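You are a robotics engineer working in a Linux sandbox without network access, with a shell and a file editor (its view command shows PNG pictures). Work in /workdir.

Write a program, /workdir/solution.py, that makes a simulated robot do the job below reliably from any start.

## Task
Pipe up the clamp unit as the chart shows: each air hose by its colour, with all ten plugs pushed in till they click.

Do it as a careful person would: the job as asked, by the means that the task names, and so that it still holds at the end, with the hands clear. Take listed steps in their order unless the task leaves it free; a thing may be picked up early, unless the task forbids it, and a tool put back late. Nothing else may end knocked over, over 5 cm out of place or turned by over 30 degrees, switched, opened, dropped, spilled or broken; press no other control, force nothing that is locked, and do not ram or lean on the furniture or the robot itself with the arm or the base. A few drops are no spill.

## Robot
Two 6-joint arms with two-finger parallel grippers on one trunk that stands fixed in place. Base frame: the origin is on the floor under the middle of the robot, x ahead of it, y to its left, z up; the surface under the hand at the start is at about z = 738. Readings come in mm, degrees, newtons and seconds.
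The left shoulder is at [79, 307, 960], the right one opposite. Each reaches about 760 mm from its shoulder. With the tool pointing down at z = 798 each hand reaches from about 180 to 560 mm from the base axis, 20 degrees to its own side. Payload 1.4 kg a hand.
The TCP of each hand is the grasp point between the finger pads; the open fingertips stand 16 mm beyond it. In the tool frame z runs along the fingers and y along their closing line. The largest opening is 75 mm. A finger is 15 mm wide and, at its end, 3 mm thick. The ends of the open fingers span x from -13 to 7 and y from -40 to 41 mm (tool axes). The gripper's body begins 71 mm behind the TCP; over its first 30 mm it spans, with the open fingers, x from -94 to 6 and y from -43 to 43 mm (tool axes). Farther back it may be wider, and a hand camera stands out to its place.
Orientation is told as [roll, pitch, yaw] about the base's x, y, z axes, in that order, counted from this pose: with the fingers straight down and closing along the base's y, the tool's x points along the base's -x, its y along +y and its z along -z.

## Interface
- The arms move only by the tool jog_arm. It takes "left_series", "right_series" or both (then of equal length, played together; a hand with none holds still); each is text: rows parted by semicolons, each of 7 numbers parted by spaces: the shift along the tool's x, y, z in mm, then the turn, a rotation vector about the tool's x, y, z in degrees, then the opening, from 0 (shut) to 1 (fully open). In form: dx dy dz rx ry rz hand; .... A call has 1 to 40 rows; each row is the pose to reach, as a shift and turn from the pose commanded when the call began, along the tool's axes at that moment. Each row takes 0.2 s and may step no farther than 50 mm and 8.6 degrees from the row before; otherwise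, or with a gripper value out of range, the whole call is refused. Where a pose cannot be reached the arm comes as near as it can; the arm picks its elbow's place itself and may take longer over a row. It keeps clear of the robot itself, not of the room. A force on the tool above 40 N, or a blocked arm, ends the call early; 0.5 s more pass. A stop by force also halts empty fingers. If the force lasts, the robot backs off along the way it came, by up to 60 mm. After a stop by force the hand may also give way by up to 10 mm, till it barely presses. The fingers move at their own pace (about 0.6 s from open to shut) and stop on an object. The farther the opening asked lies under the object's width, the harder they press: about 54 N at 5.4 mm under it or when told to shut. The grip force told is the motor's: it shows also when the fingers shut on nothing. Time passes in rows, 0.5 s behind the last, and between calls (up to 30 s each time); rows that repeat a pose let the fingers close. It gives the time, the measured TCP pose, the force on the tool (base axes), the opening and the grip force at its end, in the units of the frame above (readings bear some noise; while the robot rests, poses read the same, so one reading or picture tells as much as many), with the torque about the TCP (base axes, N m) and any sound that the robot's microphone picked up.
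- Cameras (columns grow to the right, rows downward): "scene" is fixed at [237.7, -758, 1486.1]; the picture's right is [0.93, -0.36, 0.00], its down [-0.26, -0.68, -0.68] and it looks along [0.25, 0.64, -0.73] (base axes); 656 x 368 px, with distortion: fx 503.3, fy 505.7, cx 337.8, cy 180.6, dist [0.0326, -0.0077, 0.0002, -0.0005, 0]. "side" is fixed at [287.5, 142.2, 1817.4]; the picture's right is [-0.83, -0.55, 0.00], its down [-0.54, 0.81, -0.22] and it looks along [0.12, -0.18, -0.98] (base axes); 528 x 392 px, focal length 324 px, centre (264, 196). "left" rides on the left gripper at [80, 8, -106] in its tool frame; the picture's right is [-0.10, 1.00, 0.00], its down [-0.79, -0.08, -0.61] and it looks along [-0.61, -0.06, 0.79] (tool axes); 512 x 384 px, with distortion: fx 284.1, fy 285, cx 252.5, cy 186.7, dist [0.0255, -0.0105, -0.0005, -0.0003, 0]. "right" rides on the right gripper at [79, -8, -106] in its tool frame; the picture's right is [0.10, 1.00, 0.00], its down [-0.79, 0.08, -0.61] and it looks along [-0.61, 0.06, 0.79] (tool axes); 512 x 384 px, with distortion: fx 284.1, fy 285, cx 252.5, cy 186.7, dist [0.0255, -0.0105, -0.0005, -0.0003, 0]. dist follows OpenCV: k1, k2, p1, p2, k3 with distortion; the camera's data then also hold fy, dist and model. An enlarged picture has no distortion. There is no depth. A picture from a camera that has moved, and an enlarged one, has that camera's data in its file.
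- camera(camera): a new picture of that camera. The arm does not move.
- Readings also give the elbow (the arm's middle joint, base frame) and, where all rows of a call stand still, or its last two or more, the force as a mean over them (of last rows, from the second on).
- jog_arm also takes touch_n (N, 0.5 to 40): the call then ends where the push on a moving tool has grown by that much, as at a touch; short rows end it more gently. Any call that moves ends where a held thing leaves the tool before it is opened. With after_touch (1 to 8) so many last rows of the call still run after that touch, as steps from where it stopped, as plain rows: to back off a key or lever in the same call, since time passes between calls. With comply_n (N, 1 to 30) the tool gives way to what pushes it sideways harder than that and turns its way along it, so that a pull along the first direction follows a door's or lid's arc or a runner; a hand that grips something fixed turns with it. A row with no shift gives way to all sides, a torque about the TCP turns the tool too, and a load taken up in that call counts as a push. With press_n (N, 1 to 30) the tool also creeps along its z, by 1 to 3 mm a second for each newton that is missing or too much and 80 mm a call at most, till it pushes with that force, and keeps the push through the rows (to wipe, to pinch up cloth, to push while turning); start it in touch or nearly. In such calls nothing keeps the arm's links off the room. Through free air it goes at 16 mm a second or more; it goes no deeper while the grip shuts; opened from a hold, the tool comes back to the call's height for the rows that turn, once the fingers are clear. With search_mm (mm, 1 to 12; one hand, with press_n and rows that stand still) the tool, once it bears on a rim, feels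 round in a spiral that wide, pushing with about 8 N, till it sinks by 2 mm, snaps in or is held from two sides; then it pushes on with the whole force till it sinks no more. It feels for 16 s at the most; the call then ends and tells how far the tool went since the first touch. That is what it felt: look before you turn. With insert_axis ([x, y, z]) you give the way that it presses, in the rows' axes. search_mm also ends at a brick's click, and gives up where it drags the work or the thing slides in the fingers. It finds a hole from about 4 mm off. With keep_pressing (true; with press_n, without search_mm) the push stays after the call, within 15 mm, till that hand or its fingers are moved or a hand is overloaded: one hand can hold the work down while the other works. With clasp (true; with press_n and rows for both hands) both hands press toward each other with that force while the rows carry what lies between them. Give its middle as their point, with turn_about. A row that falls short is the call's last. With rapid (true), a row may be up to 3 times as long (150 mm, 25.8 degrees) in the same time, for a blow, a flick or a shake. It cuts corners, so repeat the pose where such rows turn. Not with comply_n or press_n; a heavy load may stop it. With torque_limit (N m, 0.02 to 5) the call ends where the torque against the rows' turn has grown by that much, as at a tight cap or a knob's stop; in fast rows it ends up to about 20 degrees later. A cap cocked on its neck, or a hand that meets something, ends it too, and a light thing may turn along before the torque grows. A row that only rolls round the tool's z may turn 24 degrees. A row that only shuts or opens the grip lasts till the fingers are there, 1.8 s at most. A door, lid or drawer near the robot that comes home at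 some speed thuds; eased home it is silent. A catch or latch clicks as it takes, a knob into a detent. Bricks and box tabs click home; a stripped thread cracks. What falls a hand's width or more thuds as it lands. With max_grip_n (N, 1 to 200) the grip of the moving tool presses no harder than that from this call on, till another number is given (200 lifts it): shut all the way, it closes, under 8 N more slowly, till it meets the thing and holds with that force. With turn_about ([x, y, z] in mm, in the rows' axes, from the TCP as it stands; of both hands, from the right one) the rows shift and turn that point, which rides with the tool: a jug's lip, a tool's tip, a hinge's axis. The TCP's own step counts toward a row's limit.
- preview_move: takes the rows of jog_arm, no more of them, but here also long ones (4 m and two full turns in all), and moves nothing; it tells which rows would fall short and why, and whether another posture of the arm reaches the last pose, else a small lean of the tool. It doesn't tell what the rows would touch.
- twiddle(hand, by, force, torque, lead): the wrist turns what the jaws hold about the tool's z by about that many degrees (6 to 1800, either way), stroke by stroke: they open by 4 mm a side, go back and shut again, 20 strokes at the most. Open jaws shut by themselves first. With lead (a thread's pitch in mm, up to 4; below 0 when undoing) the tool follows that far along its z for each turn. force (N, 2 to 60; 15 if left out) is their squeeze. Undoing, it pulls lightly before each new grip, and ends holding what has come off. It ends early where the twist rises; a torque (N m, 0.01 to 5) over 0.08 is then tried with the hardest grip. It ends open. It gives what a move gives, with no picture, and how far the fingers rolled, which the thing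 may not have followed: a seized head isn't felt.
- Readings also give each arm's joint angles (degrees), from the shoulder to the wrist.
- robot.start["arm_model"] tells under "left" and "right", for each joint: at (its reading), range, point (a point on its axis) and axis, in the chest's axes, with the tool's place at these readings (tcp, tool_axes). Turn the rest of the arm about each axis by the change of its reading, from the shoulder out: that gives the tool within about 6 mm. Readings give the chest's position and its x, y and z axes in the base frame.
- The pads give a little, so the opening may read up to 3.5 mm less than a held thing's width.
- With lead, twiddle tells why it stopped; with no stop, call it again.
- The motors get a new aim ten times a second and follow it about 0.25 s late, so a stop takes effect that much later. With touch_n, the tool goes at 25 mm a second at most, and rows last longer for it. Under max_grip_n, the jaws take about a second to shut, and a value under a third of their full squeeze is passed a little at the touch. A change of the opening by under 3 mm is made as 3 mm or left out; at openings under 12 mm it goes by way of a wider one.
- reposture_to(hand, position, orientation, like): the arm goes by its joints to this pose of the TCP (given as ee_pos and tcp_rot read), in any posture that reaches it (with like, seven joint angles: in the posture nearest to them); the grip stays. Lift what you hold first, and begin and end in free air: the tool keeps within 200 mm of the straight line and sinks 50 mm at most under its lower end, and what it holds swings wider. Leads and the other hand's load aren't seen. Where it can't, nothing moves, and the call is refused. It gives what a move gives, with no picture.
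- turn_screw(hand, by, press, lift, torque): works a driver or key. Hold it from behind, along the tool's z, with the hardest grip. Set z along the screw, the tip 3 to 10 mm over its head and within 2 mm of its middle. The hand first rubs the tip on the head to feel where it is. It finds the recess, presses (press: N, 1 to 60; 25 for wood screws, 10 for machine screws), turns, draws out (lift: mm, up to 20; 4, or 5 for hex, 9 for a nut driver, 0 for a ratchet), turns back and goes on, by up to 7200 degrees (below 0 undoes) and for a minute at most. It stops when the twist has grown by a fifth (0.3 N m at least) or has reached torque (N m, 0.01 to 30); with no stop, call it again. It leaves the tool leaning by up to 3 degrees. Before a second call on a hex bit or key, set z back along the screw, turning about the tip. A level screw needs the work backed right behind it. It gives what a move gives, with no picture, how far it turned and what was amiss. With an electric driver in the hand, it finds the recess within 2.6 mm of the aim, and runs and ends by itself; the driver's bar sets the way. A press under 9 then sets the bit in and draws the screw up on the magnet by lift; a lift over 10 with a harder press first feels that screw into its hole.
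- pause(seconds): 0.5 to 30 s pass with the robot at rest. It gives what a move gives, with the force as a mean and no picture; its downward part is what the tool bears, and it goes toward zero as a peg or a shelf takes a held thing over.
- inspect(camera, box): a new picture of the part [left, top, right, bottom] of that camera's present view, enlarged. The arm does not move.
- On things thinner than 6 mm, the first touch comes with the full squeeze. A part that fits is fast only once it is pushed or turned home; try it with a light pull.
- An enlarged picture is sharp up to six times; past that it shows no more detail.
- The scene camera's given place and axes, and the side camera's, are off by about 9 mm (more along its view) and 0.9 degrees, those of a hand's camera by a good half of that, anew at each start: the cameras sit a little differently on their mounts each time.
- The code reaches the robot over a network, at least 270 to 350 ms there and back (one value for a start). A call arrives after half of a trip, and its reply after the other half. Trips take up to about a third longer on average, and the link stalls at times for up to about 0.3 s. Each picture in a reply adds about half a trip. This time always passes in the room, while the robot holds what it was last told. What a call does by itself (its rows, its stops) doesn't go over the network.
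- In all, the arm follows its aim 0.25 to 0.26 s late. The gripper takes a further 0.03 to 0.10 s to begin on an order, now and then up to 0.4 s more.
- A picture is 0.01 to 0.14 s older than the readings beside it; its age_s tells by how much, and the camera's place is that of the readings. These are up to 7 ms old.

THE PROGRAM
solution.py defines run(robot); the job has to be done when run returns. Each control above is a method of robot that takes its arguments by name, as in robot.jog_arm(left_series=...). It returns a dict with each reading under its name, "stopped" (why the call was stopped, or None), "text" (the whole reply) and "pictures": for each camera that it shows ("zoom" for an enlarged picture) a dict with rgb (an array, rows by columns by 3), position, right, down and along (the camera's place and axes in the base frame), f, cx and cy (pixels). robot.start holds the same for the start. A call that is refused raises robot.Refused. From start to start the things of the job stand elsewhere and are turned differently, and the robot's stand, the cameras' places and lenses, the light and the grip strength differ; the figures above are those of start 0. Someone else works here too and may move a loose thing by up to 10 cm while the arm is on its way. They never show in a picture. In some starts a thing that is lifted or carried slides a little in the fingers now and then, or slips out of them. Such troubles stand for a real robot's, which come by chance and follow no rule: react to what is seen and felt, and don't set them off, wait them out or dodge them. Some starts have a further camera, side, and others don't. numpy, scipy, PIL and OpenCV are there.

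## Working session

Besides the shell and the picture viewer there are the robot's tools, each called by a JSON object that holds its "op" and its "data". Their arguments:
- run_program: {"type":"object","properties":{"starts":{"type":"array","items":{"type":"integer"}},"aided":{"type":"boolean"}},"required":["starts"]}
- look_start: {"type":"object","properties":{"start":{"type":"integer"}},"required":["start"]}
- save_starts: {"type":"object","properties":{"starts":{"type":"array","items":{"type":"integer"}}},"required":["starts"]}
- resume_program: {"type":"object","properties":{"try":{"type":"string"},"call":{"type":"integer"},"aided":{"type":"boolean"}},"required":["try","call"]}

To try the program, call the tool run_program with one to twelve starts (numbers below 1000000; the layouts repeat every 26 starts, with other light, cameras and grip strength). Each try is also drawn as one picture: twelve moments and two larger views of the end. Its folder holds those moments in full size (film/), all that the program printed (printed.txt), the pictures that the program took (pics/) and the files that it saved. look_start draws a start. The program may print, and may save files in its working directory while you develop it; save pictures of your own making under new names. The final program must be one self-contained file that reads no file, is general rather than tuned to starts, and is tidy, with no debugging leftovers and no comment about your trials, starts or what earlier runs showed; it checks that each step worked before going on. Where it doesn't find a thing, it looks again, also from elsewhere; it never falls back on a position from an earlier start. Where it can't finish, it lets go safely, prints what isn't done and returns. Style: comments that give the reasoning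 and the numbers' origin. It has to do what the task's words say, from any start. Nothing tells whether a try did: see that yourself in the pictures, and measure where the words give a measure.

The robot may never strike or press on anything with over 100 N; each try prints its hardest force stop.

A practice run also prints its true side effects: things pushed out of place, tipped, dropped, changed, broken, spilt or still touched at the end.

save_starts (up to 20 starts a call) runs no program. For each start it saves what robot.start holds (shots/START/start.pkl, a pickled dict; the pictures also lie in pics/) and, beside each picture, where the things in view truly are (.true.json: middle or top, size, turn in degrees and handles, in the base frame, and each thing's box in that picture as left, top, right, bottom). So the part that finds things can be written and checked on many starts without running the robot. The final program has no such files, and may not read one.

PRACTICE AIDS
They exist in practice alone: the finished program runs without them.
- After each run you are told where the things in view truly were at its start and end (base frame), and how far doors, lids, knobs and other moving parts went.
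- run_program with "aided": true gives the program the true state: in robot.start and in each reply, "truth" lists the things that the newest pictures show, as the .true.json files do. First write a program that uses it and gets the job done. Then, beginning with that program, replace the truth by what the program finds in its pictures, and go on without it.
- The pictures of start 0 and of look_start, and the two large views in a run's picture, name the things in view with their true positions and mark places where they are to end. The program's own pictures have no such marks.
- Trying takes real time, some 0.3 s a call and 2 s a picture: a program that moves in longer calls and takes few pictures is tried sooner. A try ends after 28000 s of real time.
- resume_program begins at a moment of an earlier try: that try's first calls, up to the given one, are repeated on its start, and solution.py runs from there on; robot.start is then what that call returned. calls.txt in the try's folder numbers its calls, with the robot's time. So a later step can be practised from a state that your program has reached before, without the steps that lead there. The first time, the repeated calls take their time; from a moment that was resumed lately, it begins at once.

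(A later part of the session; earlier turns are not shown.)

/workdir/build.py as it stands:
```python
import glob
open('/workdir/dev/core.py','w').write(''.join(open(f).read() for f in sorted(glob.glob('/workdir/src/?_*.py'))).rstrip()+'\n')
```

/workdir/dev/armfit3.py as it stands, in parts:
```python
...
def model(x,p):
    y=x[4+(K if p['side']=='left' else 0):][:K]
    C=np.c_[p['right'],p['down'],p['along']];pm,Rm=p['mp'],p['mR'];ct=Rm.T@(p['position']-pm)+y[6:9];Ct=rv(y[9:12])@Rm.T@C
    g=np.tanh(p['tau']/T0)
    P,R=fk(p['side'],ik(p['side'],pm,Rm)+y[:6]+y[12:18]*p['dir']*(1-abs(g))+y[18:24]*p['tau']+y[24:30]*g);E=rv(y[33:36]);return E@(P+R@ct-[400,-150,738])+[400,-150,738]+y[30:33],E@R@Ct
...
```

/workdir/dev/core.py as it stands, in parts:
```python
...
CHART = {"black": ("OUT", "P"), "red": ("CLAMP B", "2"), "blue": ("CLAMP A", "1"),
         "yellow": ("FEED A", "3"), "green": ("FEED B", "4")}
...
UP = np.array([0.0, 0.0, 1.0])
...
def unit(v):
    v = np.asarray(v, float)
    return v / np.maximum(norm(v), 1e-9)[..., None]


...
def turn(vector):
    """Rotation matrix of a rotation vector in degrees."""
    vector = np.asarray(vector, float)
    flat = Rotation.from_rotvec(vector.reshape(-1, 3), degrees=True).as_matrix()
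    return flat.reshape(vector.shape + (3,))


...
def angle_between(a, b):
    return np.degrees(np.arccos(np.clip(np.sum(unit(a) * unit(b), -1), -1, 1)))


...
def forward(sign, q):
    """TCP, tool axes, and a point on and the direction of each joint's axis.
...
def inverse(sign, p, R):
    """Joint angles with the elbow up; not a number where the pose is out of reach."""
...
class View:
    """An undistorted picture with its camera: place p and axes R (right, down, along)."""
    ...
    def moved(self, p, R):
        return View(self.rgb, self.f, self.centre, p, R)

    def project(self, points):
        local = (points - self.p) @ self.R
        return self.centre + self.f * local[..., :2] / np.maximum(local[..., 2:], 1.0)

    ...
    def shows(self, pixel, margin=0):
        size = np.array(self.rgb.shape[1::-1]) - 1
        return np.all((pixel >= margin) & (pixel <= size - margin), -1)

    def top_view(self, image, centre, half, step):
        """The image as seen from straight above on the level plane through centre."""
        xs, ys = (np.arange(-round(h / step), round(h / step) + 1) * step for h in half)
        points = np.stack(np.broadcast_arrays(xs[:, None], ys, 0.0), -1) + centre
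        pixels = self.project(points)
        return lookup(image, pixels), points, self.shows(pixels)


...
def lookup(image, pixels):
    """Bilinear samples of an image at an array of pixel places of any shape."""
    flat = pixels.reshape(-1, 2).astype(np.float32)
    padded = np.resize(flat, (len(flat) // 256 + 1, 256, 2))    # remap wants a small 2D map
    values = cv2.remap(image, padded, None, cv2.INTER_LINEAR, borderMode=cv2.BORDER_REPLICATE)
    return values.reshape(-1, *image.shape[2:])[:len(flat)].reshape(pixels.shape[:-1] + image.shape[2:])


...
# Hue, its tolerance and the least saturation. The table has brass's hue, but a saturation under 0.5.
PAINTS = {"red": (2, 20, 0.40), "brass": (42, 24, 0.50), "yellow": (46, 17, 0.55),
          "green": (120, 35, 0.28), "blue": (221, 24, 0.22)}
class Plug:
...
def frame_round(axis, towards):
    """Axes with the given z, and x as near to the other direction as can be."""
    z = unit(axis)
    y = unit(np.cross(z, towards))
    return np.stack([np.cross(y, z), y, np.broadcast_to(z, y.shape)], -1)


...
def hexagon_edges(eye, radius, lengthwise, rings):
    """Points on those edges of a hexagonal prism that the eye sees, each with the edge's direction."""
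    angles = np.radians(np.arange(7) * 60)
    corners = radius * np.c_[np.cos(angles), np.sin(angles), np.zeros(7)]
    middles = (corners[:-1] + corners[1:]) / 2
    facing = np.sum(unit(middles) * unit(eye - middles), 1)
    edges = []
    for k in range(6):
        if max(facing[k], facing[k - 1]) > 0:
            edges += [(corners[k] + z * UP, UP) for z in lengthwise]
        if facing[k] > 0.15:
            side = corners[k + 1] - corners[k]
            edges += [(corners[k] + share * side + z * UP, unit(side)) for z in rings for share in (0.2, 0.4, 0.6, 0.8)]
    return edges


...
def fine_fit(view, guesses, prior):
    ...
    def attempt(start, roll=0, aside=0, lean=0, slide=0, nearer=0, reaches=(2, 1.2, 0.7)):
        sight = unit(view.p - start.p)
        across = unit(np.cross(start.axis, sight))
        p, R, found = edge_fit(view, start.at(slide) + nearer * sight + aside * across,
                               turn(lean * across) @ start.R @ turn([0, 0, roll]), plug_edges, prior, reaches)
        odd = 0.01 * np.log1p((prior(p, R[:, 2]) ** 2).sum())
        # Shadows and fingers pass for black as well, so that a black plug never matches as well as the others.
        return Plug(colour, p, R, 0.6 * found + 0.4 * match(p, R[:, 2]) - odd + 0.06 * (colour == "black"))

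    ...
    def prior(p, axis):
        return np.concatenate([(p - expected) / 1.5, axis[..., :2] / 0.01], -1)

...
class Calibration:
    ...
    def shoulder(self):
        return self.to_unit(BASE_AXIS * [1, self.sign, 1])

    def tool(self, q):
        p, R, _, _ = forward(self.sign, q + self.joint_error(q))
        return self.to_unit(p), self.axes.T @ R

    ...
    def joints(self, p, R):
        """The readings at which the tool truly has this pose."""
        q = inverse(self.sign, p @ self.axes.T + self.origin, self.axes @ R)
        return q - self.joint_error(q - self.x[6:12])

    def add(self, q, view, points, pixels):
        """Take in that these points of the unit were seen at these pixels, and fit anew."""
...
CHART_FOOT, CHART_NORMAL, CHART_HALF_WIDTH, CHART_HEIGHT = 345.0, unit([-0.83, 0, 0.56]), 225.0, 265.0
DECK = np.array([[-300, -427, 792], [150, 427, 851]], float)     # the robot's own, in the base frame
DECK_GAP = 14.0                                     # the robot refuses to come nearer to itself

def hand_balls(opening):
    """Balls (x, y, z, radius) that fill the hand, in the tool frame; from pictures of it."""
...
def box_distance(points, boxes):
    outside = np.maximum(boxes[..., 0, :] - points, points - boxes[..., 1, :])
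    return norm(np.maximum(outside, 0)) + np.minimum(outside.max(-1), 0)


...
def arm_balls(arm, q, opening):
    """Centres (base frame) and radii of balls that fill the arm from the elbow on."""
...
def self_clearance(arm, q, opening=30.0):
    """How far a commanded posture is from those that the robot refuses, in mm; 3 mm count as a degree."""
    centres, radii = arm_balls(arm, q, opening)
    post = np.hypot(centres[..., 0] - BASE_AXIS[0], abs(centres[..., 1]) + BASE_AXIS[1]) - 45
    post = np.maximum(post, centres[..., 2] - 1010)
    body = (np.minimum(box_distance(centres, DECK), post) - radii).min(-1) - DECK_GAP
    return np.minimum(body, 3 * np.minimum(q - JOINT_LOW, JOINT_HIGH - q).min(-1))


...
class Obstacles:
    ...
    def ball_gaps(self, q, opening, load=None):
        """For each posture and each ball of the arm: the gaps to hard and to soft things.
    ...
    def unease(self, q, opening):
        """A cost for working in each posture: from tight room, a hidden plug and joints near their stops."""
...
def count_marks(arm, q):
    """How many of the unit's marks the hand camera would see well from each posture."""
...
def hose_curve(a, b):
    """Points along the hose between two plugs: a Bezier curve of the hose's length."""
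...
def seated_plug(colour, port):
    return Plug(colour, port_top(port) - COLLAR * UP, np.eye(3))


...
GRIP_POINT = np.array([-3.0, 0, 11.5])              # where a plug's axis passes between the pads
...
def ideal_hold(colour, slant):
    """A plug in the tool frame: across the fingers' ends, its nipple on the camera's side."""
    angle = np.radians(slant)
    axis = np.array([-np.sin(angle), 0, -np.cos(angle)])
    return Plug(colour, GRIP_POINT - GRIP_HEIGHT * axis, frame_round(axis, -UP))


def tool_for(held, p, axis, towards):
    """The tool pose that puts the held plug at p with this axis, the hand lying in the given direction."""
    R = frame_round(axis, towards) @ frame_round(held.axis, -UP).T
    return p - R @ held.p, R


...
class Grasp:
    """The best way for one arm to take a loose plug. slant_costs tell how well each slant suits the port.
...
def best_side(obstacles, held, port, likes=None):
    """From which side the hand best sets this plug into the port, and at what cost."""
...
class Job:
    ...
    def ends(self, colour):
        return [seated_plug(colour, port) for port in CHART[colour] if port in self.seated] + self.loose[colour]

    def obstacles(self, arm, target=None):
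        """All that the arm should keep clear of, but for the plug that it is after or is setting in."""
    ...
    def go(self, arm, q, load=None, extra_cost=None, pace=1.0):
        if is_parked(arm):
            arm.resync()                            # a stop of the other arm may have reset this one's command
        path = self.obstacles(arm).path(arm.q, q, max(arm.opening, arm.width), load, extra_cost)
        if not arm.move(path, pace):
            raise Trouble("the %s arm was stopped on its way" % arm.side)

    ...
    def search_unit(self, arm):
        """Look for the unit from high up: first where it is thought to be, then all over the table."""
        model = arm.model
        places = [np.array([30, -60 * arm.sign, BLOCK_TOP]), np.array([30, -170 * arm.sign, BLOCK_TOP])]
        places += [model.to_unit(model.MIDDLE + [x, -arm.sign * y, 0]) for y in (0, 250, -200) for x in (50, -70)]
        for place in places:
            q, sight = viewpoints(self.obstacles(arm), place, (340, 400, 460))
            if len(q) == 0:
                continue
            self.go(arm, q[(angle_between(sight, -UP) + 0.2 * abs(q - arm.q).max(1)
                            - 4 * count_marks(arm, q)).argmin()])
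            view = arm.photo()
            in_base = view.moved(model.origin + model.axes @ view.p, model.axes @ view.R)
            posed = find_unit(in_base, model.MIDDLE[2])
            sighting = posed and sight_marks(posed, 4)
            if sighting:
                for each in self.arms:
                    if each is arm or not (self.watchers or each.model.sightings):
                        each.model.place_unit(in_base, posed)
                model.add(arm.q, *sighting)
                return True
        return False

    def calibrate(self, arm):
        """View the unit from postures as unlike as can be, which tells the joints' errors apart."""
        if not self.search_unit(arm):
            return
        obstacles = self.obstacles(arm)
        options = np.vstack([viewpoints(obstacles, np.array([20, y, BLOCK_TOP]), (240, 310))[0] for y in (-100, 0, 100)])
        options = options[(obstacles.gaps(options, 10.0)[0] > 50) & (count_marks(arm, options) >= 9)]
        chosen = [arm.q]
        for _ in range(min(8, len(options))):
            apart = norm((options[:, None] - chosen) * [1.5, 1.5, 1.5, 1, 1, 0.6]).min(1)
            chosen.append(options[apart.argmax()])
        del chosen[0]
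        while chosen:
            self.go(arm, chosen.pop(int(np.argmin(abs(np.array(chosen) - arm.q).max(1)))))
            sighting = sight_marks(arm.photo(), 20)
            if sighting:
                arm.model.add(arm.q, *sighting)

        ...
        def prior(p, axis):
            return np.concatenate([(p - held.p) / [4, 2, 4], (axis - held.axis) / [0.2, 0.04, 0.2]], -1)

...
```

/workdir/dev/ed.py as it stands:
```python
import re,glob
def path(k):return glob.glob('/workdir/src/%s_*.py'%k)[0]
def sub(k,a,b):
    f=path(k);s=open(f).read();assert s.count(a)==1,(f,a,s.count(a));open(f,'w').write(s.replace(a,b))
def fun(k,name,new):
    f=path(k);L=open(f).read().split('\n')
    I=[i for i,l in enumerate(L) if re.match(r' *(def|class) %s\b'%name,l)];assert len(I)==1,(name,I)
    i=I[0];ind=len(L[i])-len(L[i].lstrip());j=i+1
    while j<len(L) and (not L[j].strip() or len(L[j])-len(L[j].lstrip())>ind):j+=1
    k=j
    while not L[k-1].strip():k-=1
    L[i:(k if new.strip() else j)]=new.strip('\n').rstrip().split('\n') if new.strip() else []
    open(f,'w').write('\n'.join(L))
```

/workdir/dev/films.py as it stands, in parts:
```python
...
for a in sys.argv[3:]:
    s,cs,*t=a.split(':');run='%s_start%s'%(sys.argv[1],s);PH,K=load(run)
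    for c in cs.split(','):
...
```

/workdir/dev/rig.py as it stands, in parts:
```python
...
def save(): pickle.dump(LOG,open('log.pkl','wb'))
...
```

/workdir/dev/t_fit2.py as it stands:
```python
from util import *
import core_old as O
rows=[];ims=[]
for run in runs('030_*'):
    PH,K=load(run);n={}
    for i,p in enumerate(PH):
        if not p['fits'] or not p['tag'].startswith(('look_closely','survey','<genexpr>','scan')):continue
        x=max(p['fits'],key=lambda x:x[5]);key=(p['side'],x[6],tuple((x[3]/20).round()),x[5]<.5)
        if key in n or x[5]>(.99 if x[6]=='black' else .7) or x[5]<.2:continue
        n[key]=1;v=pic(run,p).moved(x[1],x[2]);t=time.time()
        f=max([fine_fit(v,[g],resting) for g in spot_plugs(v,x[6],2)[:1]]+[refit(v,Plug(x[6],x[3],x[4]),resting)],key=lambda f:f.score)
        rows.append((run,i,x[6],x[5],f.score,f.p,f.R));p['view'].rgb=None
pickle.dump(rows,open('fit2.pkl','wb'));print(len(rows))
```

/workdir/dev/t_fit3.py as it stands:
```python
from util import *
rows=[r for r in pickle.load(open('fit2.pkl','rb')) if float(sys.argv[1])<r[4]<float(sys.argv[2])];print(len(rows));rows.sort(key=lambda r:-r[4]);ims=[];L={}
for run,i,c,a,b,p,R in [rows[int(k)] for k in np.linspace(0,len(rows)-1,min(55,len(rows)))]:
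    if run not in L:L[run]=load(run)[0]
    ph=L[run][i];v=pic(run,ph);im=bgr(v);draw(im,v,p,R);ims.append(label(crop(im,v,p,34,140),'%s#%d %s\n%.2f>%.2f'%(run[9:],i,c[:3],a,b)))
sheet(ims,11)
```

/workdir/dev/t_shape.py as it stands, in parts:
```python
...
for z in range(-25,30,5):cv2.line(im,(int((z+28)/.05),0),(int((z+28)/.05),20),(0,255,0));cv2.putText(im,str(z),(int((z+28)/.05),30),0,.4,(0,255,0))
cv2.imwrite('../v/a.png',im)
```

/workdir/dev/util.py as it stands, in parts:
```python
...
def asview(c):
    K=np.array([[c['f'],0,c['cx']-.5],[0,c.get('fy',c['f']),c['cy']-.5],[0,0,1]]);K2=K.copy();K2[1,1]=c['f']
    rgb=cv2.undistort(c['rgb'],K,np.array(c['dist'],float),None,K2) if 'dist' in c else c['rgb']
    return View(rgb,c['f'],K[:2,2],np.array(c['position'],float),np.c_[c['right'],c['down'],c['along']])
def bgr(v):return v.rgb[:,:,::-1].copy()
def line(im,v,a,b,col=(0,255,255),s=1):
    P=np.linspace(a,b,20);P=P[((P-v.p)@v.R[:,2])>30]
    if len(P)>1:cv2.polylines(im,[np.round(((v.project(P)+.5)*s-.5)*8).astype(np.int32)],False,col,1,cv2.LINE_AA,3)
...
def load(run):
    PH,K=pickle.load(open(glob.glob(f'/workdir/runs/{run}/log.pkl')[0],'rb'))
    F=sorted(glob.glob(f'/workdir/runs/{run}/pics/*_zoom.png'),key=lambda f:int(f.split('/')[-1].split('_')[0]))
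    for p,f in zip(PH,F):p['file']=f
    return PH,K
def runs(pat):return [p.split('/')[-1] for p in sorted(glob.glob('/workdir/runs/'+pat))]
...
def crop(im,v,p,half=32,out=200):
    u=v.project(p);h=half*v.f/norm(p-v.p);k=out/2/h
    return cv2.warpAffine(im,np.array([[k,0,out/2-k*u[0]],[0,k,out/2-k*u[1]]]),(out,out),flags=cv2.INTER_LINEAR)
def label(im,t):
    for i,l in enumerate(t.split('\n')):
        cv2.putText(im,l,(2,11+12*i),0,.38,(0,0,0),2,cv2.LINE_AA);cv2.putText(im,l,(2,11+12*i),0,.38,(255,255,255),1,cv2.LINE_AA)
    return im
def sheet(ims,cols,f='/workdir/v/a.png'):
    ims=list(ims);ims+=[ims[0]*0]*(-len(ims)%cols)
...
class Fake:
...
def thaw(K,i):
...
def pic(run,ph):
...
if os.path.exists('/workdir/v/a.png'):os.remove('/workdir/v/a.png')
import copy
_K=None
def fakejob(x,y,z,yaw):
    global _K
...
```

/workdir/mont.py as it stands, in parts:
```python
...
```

View /workdir/v/a.png

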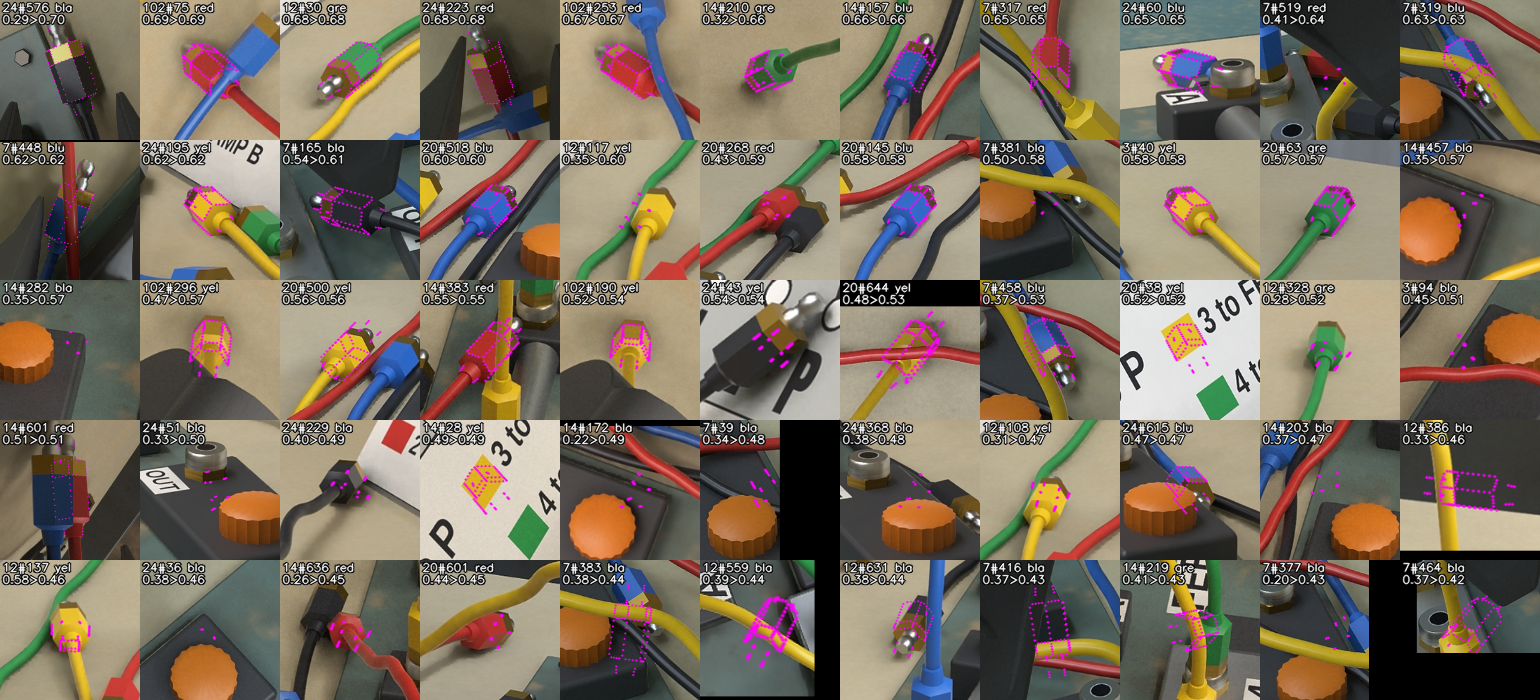

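```bash
cd /workdir/dev; python3 - <<'E'
from ed import *
sub('d','"brass": (42, 24, 0.50)','"brass": (45, 19, 0.48)')
sub('d','''        if facing[k] > 0.15:
            side = corners[k + 1] - corners[k]
            edges += [(corners[k] + share * side + z * UP, unit(side)) for z in rings for share in (0.2, 0.4, 0.6, 0.8)]
''','''        side = corners[k + 1] - corners[k]
        edges += [(corners[k] + share * side + z * UP, unit(side))
                  for z in (rings if facing[k] > 0.15 else near_end) for share in (0.2, 0.4, 0.6, 0.8)]
''')
sub('d','''    edges = []
    for k in range(6):''','''    near_end = [z for z in rings[:1] + rings[-1:] if np.sign(z) * unit(eye)[2] > 0.65]
    edges = []
    for k in range(6):''')
sub('d','''odd = 0.01 * np.log1p((prior(p, R[:, 2]) ** 2).sum())
''','''# Seen end on, the long edges shrink to points, which fit anywhere.
        odd = 0.01 * np.log1p((prior(p, R[:, 2]) ** 2).sum()) + 0.15 * (R[:, 2] @ sight) ** 20
''')
E
cd ..; python3 build.py; cd dev; (python3 t_fit2.py > fit2.log 2>&1 &) ; grep -n -B6 -A2 'out of reach' ../runs/030_start2/trace.txt ../runs/030_start8/trace.txt | cut -d/ -f4- | cut -c1-400
```

```text
trace.txt-3- 10    15    move go<search_unit<calibrate 1 l [22. 19. 90. 82. 71. 18.] [ 58. 121. 233.] err [ 0.   1.3 -0.9]
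trace.txt-4- 12    19    move go<calibrate<prepare 1 l [ 75.  31.  71.  75. 105.  90.] [ -44. -124.  204.] err [-2.  -4.2  0.4]
trace.txt-5- 14    22    move go<calibrate<prepare 1 l [ 84.  -5. 126.  35. 117. 112.] [-88. -65. 185.] err [ 0.6 -1.8  5.2]
trace.txt-6- 16    26    move go<calibrate<prepare 1 l [ 18.   8. 162. -20.  36.  88.] [ -7.  58. 133.] err [-0.2 -0.3 -2.1]
trace.txt-7- 18    30    move go<calibrate<prepare 1 l [-36.  10. 142.  63.  50.  94.] [ 16. 245. 156.] err [ 0.6 -1.4  0.3]
trace.txt-8- 21    42    move go<calibrate<prepare 1 l [ 98.  34.  90.  79. 123. -89.] [-77. -62. 175.] err [0.8 1.7 0.2]
trace.txt:9: 23    44 ##   !call 23 jog_arm {'left hand out of reach, approached as far as the arm can': "row 1 (row 1: the arm would meet the robot's body; short by 10.0 mm and 4.0 degrees)"}
trace.txt-10- 24    45    move go<calibrate<prepare 1 l [ 98.  34.  90.  79. 123. -89.] [-77. -61. 176.] err [  28.2 -101.6    8.9]
trace.txt-11- 24    45 ## the left arm was stopped on its way
--
trace.txt-3-  9    14    move go<search_unit<calibrate 1 r [ 12. -12. 115.  78.  90.   3.] [  4. -75. 240.] err [-1.1 -1.2 -1. ]
trace.txt-4- 11    20    move go<calibrate<prepare 1 r [-42.  41. 112.  79.  57.  56.] [  91. -138.  133.] err [-0.8 -0.8 -0.6]
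trace.txt-5- 13    24    move go<calibrate<prepare 1 r [ -7.   6. 153.  22.  43.  83.] [ 38.  13. 110.] err [ 3.2 -0.5  2.2]
trace.txt-6- 15    28    move go<calibrate<prepare 1 r [23. 42. 84. 81. 72. 86.] [ 87. 104. 128.] err [-2.2 -0.8  1.6]
trace.txt-7- 17    32    move go<calibrate<prepare 1 r [ 80. -25. 139.  80. 115. 101.] [-87. -52. 174.] err [-2.1  0.8  1.6]
trace.txt-8- 19    37    move go<calibrate<prepare 1 r [ 70.  44.  78.  77. 104. -34.] [ -5. 162. 127.] err [ 0.5  4.6 -2.1]
trace.txt:9: 21    40 ##   !call 21 jog_arm {'right hand out of reach, approached as far as the arm can': "row 8 (row 8: the arm would meet the robot's body; short by 7.0 mm and 4.0 degrees)"}
trace.txt-10- 22    42    move go<calibrate<prepare 1 r [ 95.  19. 114.  63. 119. -59.] [-77. 120. 161.] err [20.7 50.1 -5.2]
trace.txt-11- 22    42 ## the right arm was stopped on its way
```

```bash
cd /workdir/dev; cat > t_self.py <<'E'
from util import *
for run,n,row in(('030_start2',23,0),('030_start8',21,7)):
    PH,K=load(run);c=[c for c in K['calls'] if c['n']>=n][0];a=Fake(c['side'],K[c['side']])
    for q in [c['cmd'][max(row-1,0)],c['cmd'][row],c['q']]:
        C,r=arm_balls(a,q,0.);d=box_distance(C,DECK)-r;k=d.argmin();print(run,q,self_clearance(a,q,0.).round(),k,C[k],'knuckle',C[-7],'wrist',C[-5],'tcp',forward(a.sign,q)[0])
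# accepted postures with a large first joint
A=[]
for run in runs('030_*')+runs('028_*'):
    PH,K=load(run)
    for c in K['calls']:
        a=Fake(c['side'],K[c['side']]);s=self_clearance(a,c['cmd'],0.);k=s.argmin();A.append((s[k].round(),c['cmd'][:,0].max().round(),run[4:],c['n'],c['tag'][:18]))
print(*[(float(a[0]),float(a[1]),*a[2:]) for a in sorted(A)[:8]+sorted(A,key=lambda a:-a[1])[:12]],sep='\n')
E
python3 t_self.py
```

```text
030_start2 [ 99.   29.9  93.6  76.5 124.8 -90.7] 34.0 6 [143.4 -38.6 917.1] knuckle [   3.1  -59.1 1033.8] wrist [  -0.9  -84.3 1103.5] tcp [138.3 -42.2 929. ]
030_start2 [ 99.   29.9  93.6  76.5 124.8 -90.7] 34.0 6 [143.4 -38.6 917.1] knuckle [   3.1  -59.1 1033.8] wrist [  -0.9  -84.3 1103.5] tcp [138.3 -42.2 929. ]
030_start2 [ 97.8  33.5  90.1  79.5 123.1 -89.3] 26.0 6 [146.5 -38.2 909. ] knuckle [   9.1  -70.4 1026.5] wrist [   5.2  -99.3 1094.8] tcp [141.7 -42.6 920.8]
030_start8 [ 93.7  19.5 112.7  62.9 119.3 -58.7] 22.0 6 [161.3 -39.  888.4] knuckle [  40.1    9.9 1017.5] wrist [  38.9   29.2 1089.1] tcp [157.4 -37.7 901.3]
030_start8 [ 97.1  15.9 117.8  60.9 121.4 -62.3] 23.0 6 [153.1 -46.2 891.1] knuckle [  23.7  -10.  1016.3] wrist [  21.3    8.6 1088.1] tcp [148.8 -45.1 903.8]
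030_start8 [ 94.8  19.4 113.9  62.7 118.7 -59.2] 17.0 6 [155.1 -43.1 884.2] knuckle [  34.1    5.7 1013.4] wrist [  32.4   26.1 1084.7] tcp [151.4 -41.6 897. ]
(-1.0, 32.0, 'start12', 1014, 'creep<steer<take')
(2.0, 32.0, 'start12', 1012, 'creep<steer<take')
(2.0, 33.0, 'start12', 1010, 'creep<steer<take')
(3.0, 31.0, 'start7', 792, 'creep<steer<take')
(3.0, 32.0, 'start12', 1006, 'creep<steer<take')
(3.0, 32.0, 'start7', 788, 'creep<steer<take')
(3.0, 69.0, 'start7', 430, 'move<go<put_back')
(4.0, 31.0, 'start7', 786, 'creep<steer<take')
(20.0, 115.0, 'start8', 22, 'move<go<calibrate')
(23.0, 114.0, 'start2', 24, 'move<go<calibrate')
(23.0, 98.0, 'start2', 21, 'move<go<calibrate')
(26.0, 96.0, 'start7', 24, 'move<go<calibrate')
(28.0, 95.0, 'start2', 25, 'move<go<park')
(22.0, 93.0, 'start7', 40, 'move<go<calibrate')
(30.0, 93.0, 'start7', 44, 'move<go<calibrate')
(15.0, 92.0, 'start7', 26, 'move<go<calibrate')
(26.0, 92.0, 'start8', 23, 'move<go<park')
(19.0, 91.0, 'start3', 22, 'move<go<calibrate')
(19.0, 91.0, 'start3', 21, 'move<go<calibrate')
(26.0, 90.0, 'start7', 42, 'move<go<calibrate')
```

```bash
cd /workdir; ls runs/030_start2 runs/030_start2/film | head -30
```

```text
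runs/030_start2:
calls.txt
film
film.png
log.pkl
pics
printed.txt
solution.py
trace.txt

runs/030_start2/film:
00_0s.png
01_8s.png
02_8s.png
03_15s.png
04_22s.png
05_22s.png
06_31s.png
07_31s.png
08_40s.png
09_52s.png
10_52s.png
11_52s.png
```

```bash
cd /workdir/dev; cat fit2.log; python3 - <<'E'
from ed import *
sub('f','''DECK = np.array([[-300, -427, 792], [150, 427, 851]], float)     # the robot's own, in the base frame
DECK_GAP = 14.0 ''','''# The robot's own deck and trunk, in the base frame.
OWN_BODY = np.array([[[-300, -427, 792], [150, 427, 851]], [[-300, -100, 792], [-15, 100, 1600]]], float)
BODY_GAP = 14.0 ''')
sub('f',"np.minimum(box_distance(centres, DECK), post) - radii).min(-1) - DECK_GAP","np.minimum(box_distance(centres[..., None, :], OWN_BODY).min(-1), post) - radii).min(-1) - BODY_GAP")
sub('h','''            self.go(arm, chosen.pop(int(np.argmin(abs(np.array(chosen) - arm.q).max(1)))))
''','''            with contextlib.suppress(Trouble):      # wherever the arm has got to, the view is of use
                self.go(arm, chosen.pop(int(np.argmin(abs(np.array(chosen) - arm.q).max(1)))))
''')
sub('h','''            self.go(arm, q[(angle_between(sight, -UP) + 0.2 * abs(q - arm.q).max(1)
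                            - 4 * count_marks(arm, q)).argmin()])
''','''            cost = angle_between(sight, -UP) + 0.2 * abs(q - arm.q).max(1) - 4 * count_marks(arm, q)
            with contextlib.suppress(Trouble):
                self.go(arm, q[cost.argmin()])
''')
sub('a','import copy\n','import contextlib\nimport copy\n')
E
cd ..; python3 build.py; cd dev; cat > t_order.py <<'E'
from util import *
B=pickle.load(open('boards.pkl','rb'))
def step(job,colour,done):
    then=copy.copy(job);then.seated={p for e in done for p in CHART[e]};then.loose={e:[] for e in CHART};then.curves={e:hose_curve(*then.ends(e)) for e in done};o=[]
    for port in CHART[colour][::-1]:
        o.append('/'.join('%.0f'%c if c<900 else '-' for c in[best_side(then.obstacles(a,seated_plug(colour,port)),ideal_hold(colour,54),port)[1] for a in job.arms]));then.seated.add(port)
    return colour[:3]+' '+' '.join(o)
N=dict(k='black',b='blue',r='red',y='yellow',g='green')
for s in(12,17,20,0,7,2):
    job=fakejob(*B[s][0]);print(s,np.round(B[s][0]))
    for o in('krbyg','kbrgy','rbygk'):print('   ',' | '.join(step(job,N[c],[N[d] for d in o[:i]]) for i,c in enumerate(o)))
E
python3 t_order.py
```

```text
12 [457.  80. 749.   1.]
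    bla 0/0 0/14 | red 0/0 0/67 | blu 0/3 0/- | yel 0/0 8/0 | gre 0/0 34/0
    bla 0/0 0/14 | blu 0/3 0/- | red 10/0 78/149 | gre 0/0 21/0 | yel 0/0 30/72
    red 0/0 0/67 | blu 0/3 0/- | yel 0/0 8/0 | gre 0/0 34/0 | bla 0/0 17/39
17 [490. -59. 744.  -9.]
    bla 0/0 4/1 | red 0/0 0/29 | blu 0/0 0/- | yel 0/0 51/0 | gre 3/0 -/0
    bla 0/0 4/1 | blu 0/0 0/- | red 5/0 92/80 | gre 3/0 -/0 | yel 1/0 149/72
    red 0/0 0/25 | blu 0/0 0/- | yel 0/0 51/0 | gre 3/0 -/0 | bla 1/0 61/1
20 [453. -26. 743.  -3.]
    bla 0/0 0/0 | red 0/0 0/23 | blu 0/0 0/42 | yel 0/0 35/0 | gre 0/0 -/0
    bla 0/0 0/0 | blu 0/0 0/42 | red 0/0 75/78 | gre 0/0 -/0 | yel 0/0 59/71
    red 0/0 0/23 | blu 0/0 0/42 | yel 0/0 26/0 | gre 0/0 -/0 | bla 0/0 19/0
0 [ 406. -140.  738.   -3.]
    bla 0/0 1/0 | red 0/0 0/0 | blu 0/0 0/5 | yel 5/0 -/0 | gre 37/0 -/0
    bla 0/0 1/0 | blu 0/0 0/5 | red 0/6 62/16 | gre 18/0 -/0 | yel 5/52 -/54
    red 0/0 0/0 | blu 0/0 0/5 | yel 5/0 -/0 | gre 37/0 -/0 | bla 0/19 18/0
7 [274. -86. 738.   4.]
    bla 0/0 0/0 | red 0/85 0/4 | blu 35/154 0/13 | yel 72/0 8/0 | gre 126/1 76/0
    bla 0/0 0/0 | blu 0/50 0/7 | red 34/85 20/4 | gre 0/0 36/0 | yel 72/85 8/92
    red 0/0 0/4 | blu 35/87 0/13 | yel 0/0 8/0 | gre 93/1 74/0 | bla 28/114 0/0
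2 [225.  20. 738.  -4.]
    bla 0/0 0/0 | red 0/144 0/0 | blu 35/145 0/18 | yel 128/0 0/0 | gre 129/82 14/0
    bla 0/0 0/0 | blu 7/28 0/18 | red 102/144 70/0 | gre 0/0 13/0 | yel 128/31 0/39
    red 0/0 0/0 | blu 35/118 0/18 | yel 0/0 0/0 | gre 129/82 14/0 | bla 151/29 0/0
```

```bash
cd /workdir/dev; cat > seq.py <<'E'
from util import *
# seq.py RUN start:from-to ...  top views at each choice, with the low part of the hand's path that followed
ims=[];S=2.2
for a in sys.argv[2:]:
    s,r=a.split(':');lo,hi=map(int,r.split('-'));run='%s_start%s'%(sys.argv[1],s);PH,K=load(run)
    F=[p for p in PH if p['tag']=='film choose'];T=[l for l in open('/workdir/runs/%s/trace.txt'%run) if '##' in l]
    for p,nx in zip(F,F[1:]+[dict(call=1e9)]):
        if not lo<=p['call']<=hi:continue
        v=pic(run,p);im=np.ascontiguousarray(v.top_view(v.rgb,np.array([170,0,5.]),(215,420),S)[0][::-1,::-1,::-1])
        U=lambda P:np.round(np.c_[(420-P[:,1])/S,(385-P[:,0])/S]).astype(np.int32)
        for c in K['calls']:
            if p['call']<c['n']<nx['call'] and 'press' not in c['tag']:
                q=c['cmd'];tp,R=K[c['side']].tool(q);tp=tp+R@GRIP_POINT
                for u in U(tp[tp[:,2]<14]):cv2.circle(im,tuple(u.tolist()),1,(255,0,255),-1)
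        t=[l.split('##')[1].replace(' the','').replace(' hose','').replace(' with','').replace(' arm','').strip()[:55] for l in T if p['call']<=int(l.split()[0])<nx['call']]
        ims.append(label(im,'%s c%d '%(s,p['call'])+'\n'.join(t[:2])))
sheet(ims,4)
E
python3 seq.py 030 12:70-100 12:140-200 12:330-380 17:300-330 17:410-500 20:100-130 20:200-250; cat fit2.log
```

```text
(no output)
```

View /workdir/v/a.png

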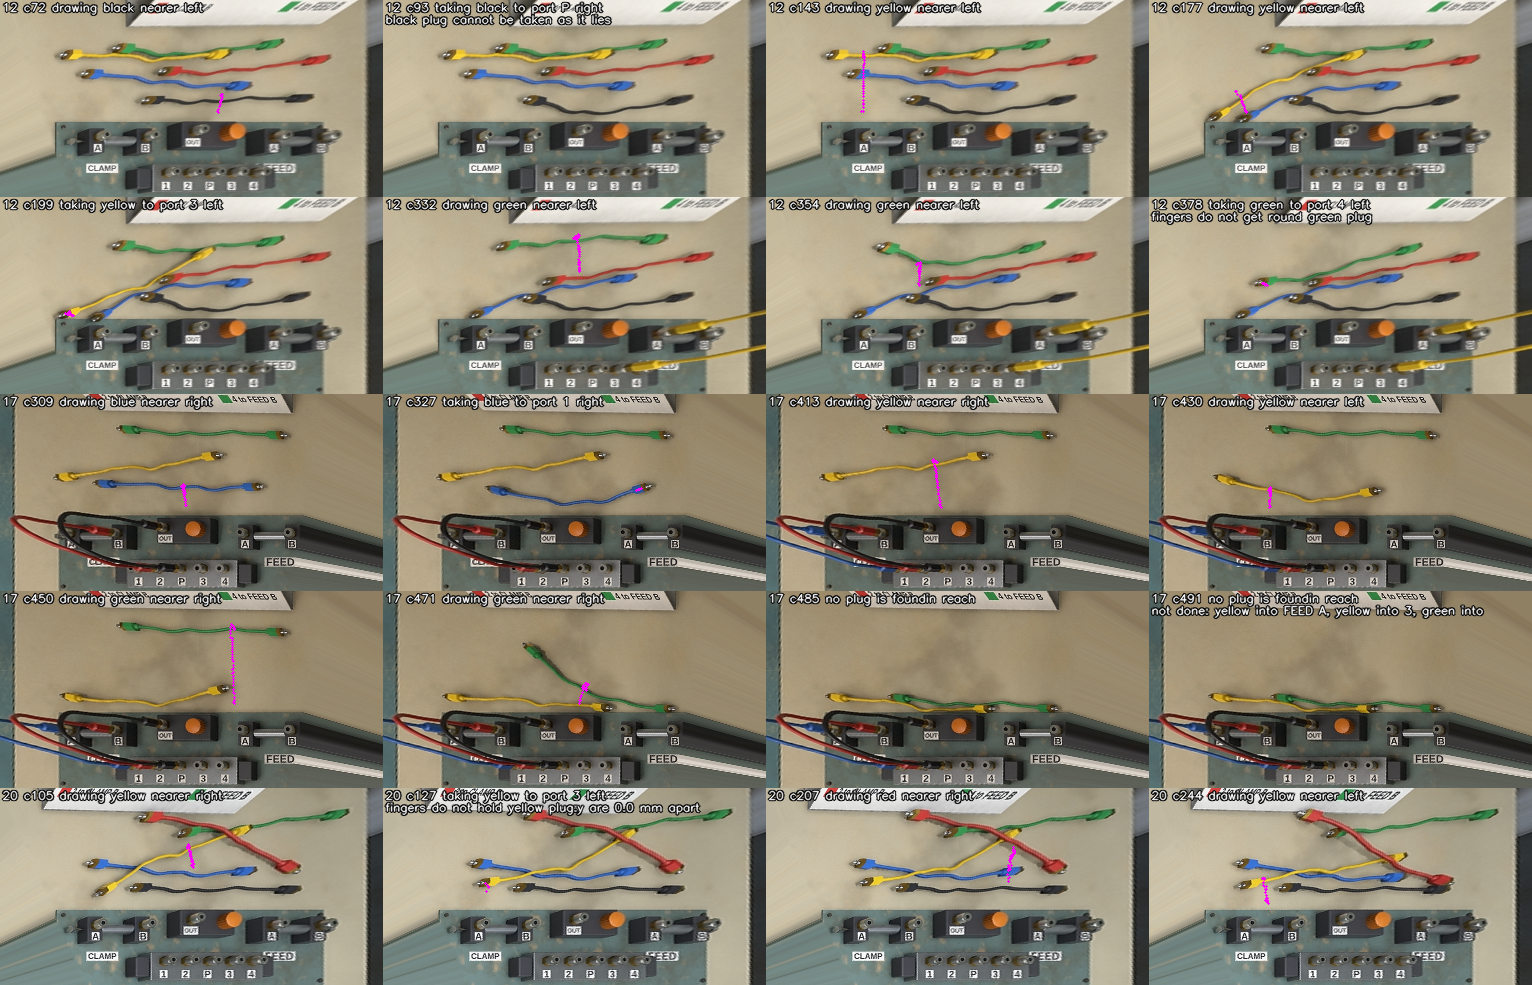

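```bash
cd /workdir/dev; cat fit2.log; cat > t_g.py <<'E'
from util import *
PH,K=load('030_start17');job=thaw(K,-1);arm=job.arms[1];print(arm.model.shoulder(),job.arms[0].model.shoulder())
for plug in job.loose['green']:
    ob=job.obstacles(arm,plug);print(plug.p,plug.axis,Grasp(ob,plug,'4',[0]*4).cost)
plug=min(job.loose['green'],key=lambda p:p.p[1]);ob=job.obstacles(arm,plug);h=ideal_hold('green',58)
for skew in(0,14,-14,28,-28):
  for roll in(0,10,20):
    s=turn(roll*np.array([0,-1,0]))@UP;p,R=tool_for(h,plug.p,turn(skew*s)@plug.axis,s);q=arm.model.joints(p,R)
    if np.isfinite(q).all():
        hard,soft=ob.ball_gaps(q[None],40);print(skew,roll,q,ob.unease(q[None],40),hard.argmin(),hard.min().round())
# reach of a vertical hand
for p_ in(0,10,20,30,40):
    r=np.arange(400,760,2.);R=frame_round(np.array([np.sin(np.radians(p_)),0,-np.cos(np.radians(p_))]),np.array([1.,0,0]));Ry=frame_round(R[:,2],np.array([0,1.,0]))
    print(p_,[r[np.isfinite(inverse(1,np.c_[r+60,r*0-300,r*0+738]-16*M[:,2],np.tile(M,(len(r),1,1)))).all(1)].max() for M in(R,Ry)])
E
python3 t_g.py; python3 t_fit3.py .45 .68
```

```text
[-393.2 -291.7  214.6] [-484.7  298.2  214.5]
[ 127.8 -199.1    8.8] [0.1 1.  0. ] 2830.428963912408
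[149.8 119.8   9.7] [-0.1 -1.   0. ] inf
14 10 [ 16.3  81.7  33.4  67.  125.9 -68.4] [14154.9] 22 -14.0
14 20 [ 17.5  72.   56.3  45.4 131.  -67.2] [17552.9] 22 -17.0
28 0 [ 15.6  74.7  46.   60.9 122.2 -86.1] [6758.6] 22 -7.0
28 10 [ 16.9  67.3  64.7  40.9 127.3 -84.9] [16372.9] 22 -16.0
28 20 [ 18.   63.9  77.1  23.  132.6 -84.9] [19430.9] 22 -19.0
0 [np.float64(578.0), np.float64(532.0)]
10 [np.float64(622.0), np.float64(578.0)]
20 [np.float64(664.0), np.float64(620.0)]
30 [np.float64(702.0), np.float64(662.0)]
40 [np.float64(730.0), np.float64(698.0)]
267
```

View /workdir/v/a.png

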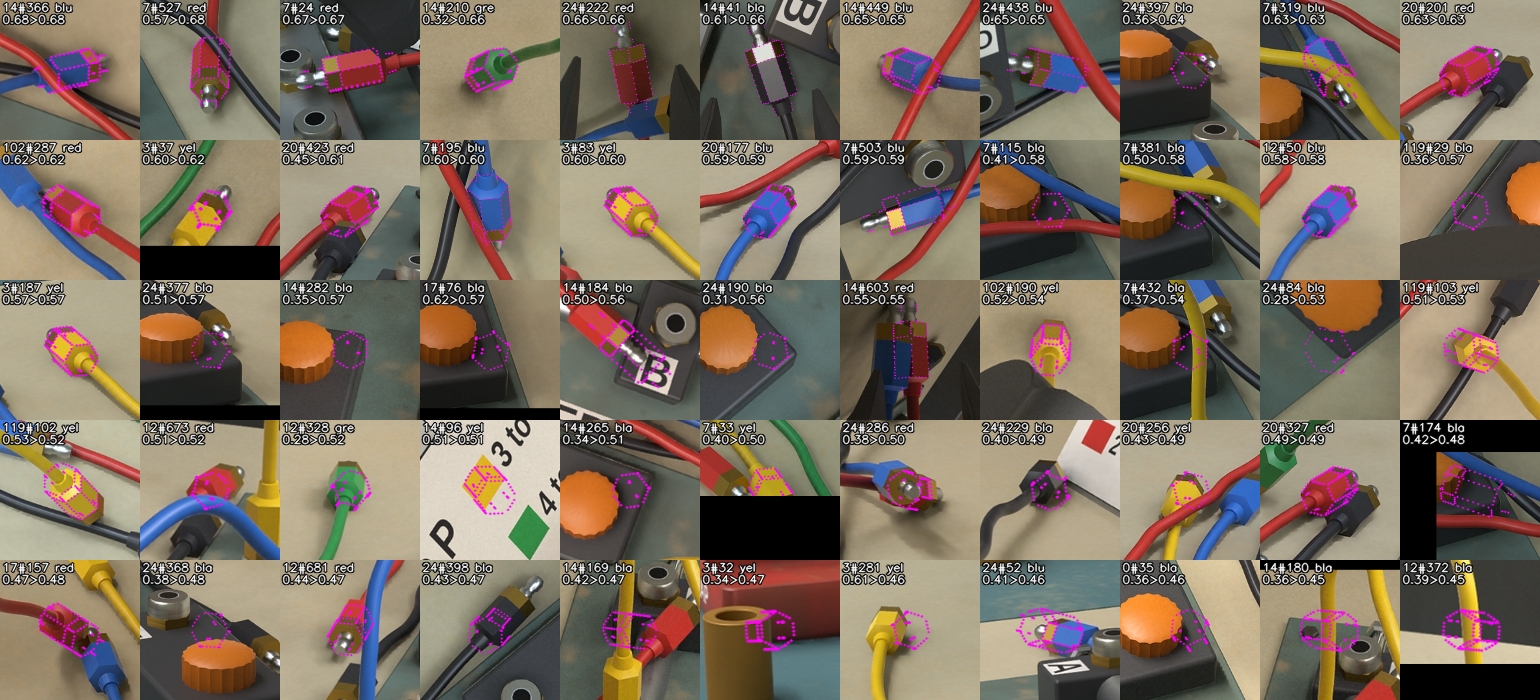

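```bash
cd /workdir/dev; pgrep -af t_fit2; cat fit2.log; cat > t_balls.py <<'E'
from util import *
ims=[]
for s,side in((5,'left'),(7,'left'),(2,'right')):
    st=pickle.load(open(f'/workdir/shots/{s}/start.pkl','rb'));v=asview(st['pictures']['scene']);sg=1 if side=='right' else -1
    p,R=forward(sg,np.delete(np.array(st[side+'_joint angles']),2))[:2];im=np.clip((bgr(v)/255.)**.5*255,0,255).astype(np.uint8);S=3;im=cv2.resize(im,None,fx=S,fy=S,interpolation=cv2.INTER_CUBIC)
    for b in hand_balls(75):
        c=p+R@b[:3];cv2.circle(im,tuple(np.round(v.project(c)*S).astype(int).tolist()),int(b[3]*v.f*S/((c-v.p)@v.R[:,2])),(255,0,255),1)
    V=View(None,v.f*S,v.centre*S,v.p,v.R);ims.append(crop(im,V,p-R[:,2]*50-R[:,0]*25,110,500));print(unit(v.p-p)@R)
sheet(ims,3)
E
python3 t_balls.py; awk '$1>=68 && $1<=98' ../runs/030_start20/trace.txt | cut -c1-150
```

```text
[ 0.2 -0.9 -0.3]
[ 0.  -0.9 -0.4]
[ 0.2  0.9 -0.4]
 68   109  choose cost 30 short 2.7 op 38 [ 22.  80.  33.  62. 120. -79.] [ 161. -206.    8.]
 68   109 ## taking the black hose to port P with the right arm
 70   137    move go<approach<plug_in 1 r [ 24.  75.  35.  67. 119. -78.] [ 145. -190.   59.] err [-2.3  2.4 -0.2]
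 71   137    look #42 p[ 160.7 -205.     8. ] tilt 90 az -91 s0.87 in tool [-42.2   0.3  -9.6]
 72   141    move approach<plug_in<step 1 r [ 23.  80.  29.  67. 121. -78.] [ 153. -193.   41.] err [-0.8  3.3  4.2]
 74   141    look #44 p[ 161.7 -208.     7.2] tilt 91 az -91 s0.90 in tool [-23.4  -0.8  -9.7]
 75   144    creep [-1.2  0.   4.6 -5.4  0.  -1.5] err [-2.1  8.7  7.6]
 76   144    look #45 p[ 162.3 -208.5    7.7] tilt 90 az -91 s0.90 in tool [-10.9   2.4  -8.4]
 77   148    creep [-1.   0.   1.7 -2.5  0.  -0.2] err [-0.2  6.5  7.4]
 78   148    look #46 p[ 161.9 -208.5    7.4] tilt 90 az -91 s0.86 in tool [-10.   -1.7  -6.3]
 79   151    creep [-0.6  0.   1.7 -1.7  0.   0. ] err [-0.5  7.1  6.9]
 80   151    look #47 p[ 161.5 -207.8    7.5] tilt 90 az -91 s0.86 in tool [-9.5 -1.4 -6.3]
 81   154    creep [-0.6  0.   1.6 -1.5  0.   0. ] err [0.  6.2 6.5]
 82   154    look #48 p[ 161.6 -208.     7.6] tilt 90 az -91 s0.86 in tool [-9.  -1.2 -6.3]
 83   157    creep [ 0.   0.   2.7 -2.6  2.4  0. ] err [0.4 5.5 7.5]
 84   157    look #49 p[ 161.4 -208.5    7.3] tilt 91 az -91 s0.88 in tool [-10.3  -2.   -6.3]
 85   161    creep [-0.6  0.   1.8 -1.7  0.  -0.4] err [0.6 6.7 7.3]
 86   161    look #50 p[ 161.3 -208.4    7.3] tilt 90 az -91 s0.87 in tool [-9.8 -2.4 -6.4]
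 88   166    move let_go<plug_in<step 1 r [ 24.  73.  38.  62. 120. -78.] [ 152. -186.   66.] err [-0.1 -6.4 -7.1]
 88   166 ## the fingers do not get round the black plug
 89   170    move go<park<survey 1 r [-12. -26. 112.  65.  90.   0.] [-160. -354.  298.] err [-3.4  0.6  4. ]
```

View /workdir/v/a.png

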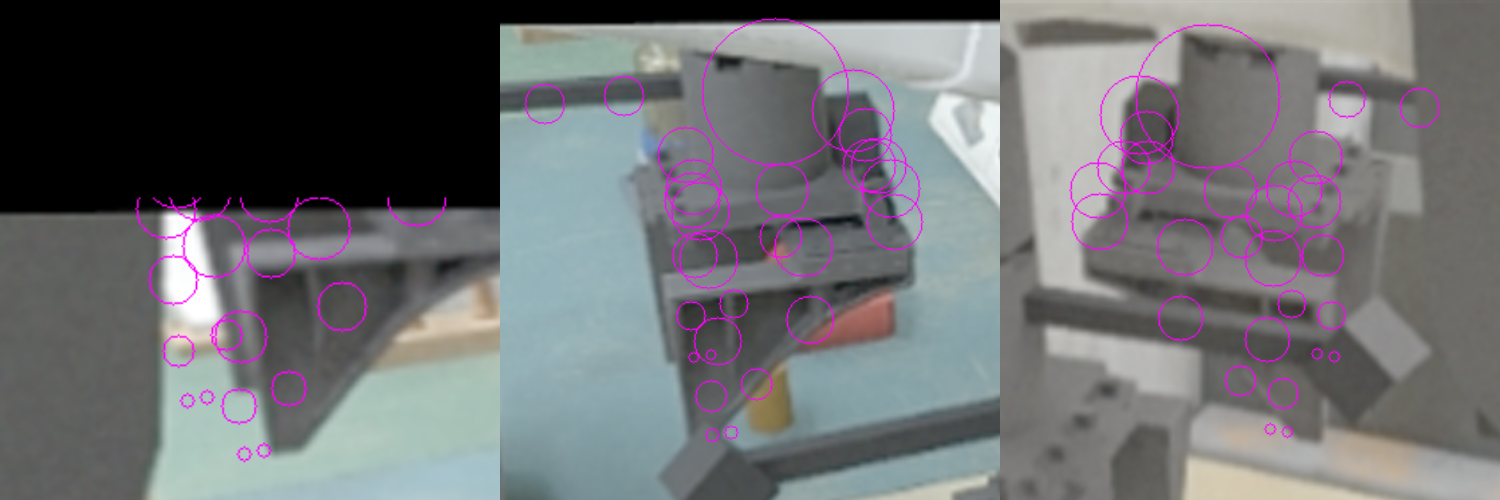

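```bash
cd /workdir/dev; cat > t_carve.py <<'E'
from util import *
xs,ys,zs=np.arange(-110,120,2.),np.arange(-64,65,2.),np.arange(-150,30,2.)
G=np.stack(np.meshgrid(xs,ys,zs,indexing='ij'),-1).astype(np.float32);out=np.zeros(G.shape[:3]);n=out.copy();c=0
for run in runs('030_*'):
    PH,K=load(run)
    for p in PH:
        if p['tag']!='film take':continue
        h=next(h for h in PH if h['call']>p['call'] and 'tool' in h)
        if not 30<h['width']<39:continue
        v=pic(run,p);tp,R=h['tool'];u=v.moved((v.p-tp)@R,R.T@v.R).project(G);ok=v.shows(u)
        out+=ok*(lookup(v.rgb.max(2).astype(np.float32),u)>105);n+=ok;c+=1
np.save('carve.npy',out/np.maximum(n,1)+(n<8));print(c)
E
python3 t_carve.py; cat > t_carve2.py <<'E'
from util import *
F=np.load('carve.npy');ims=[];O=np.array([-110,-64,-150.]);S=2.6
for ax,(i,j) in((1,(0,2)),(0,(1,2))):
    im=np.clip(F.min(ax).T*900,0,255).astype(np.uint8);im=cv2.cvtColor(cv2.resize(im,None,fx=2*S,fy=2*S,interpolation=cv2.INTER_NEAREST),cv2.COLOR_GRAY2BGR)
    for g in range(-140,121,20):
        a=int((g-O[i]+1)*S);b=int((g-O[j]+1)*S);cv2.line(im,(a,0),(a,999),(0,160,0));cv2.line(im,(0,b),(999,b),(0,160,0));cv2.putText(im,str(g),(a,10),0,.35,(255,0,0));cv2.putText(im,str(g),(0,b),0,.35,(255,0,0))
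    for b in hand_balls(35):cv2.circle(im,(int((b[i]-O[i]+1)*S),int((b[j]-O[j]+1)*S)),int(b[3]*S),(255,0,255))
    ims.append(im)
cv2.imwrite('../v/a.png',np.hstack(ims))
E
python3 t_carve2.py; cat fit2.log
```

```text
77
```

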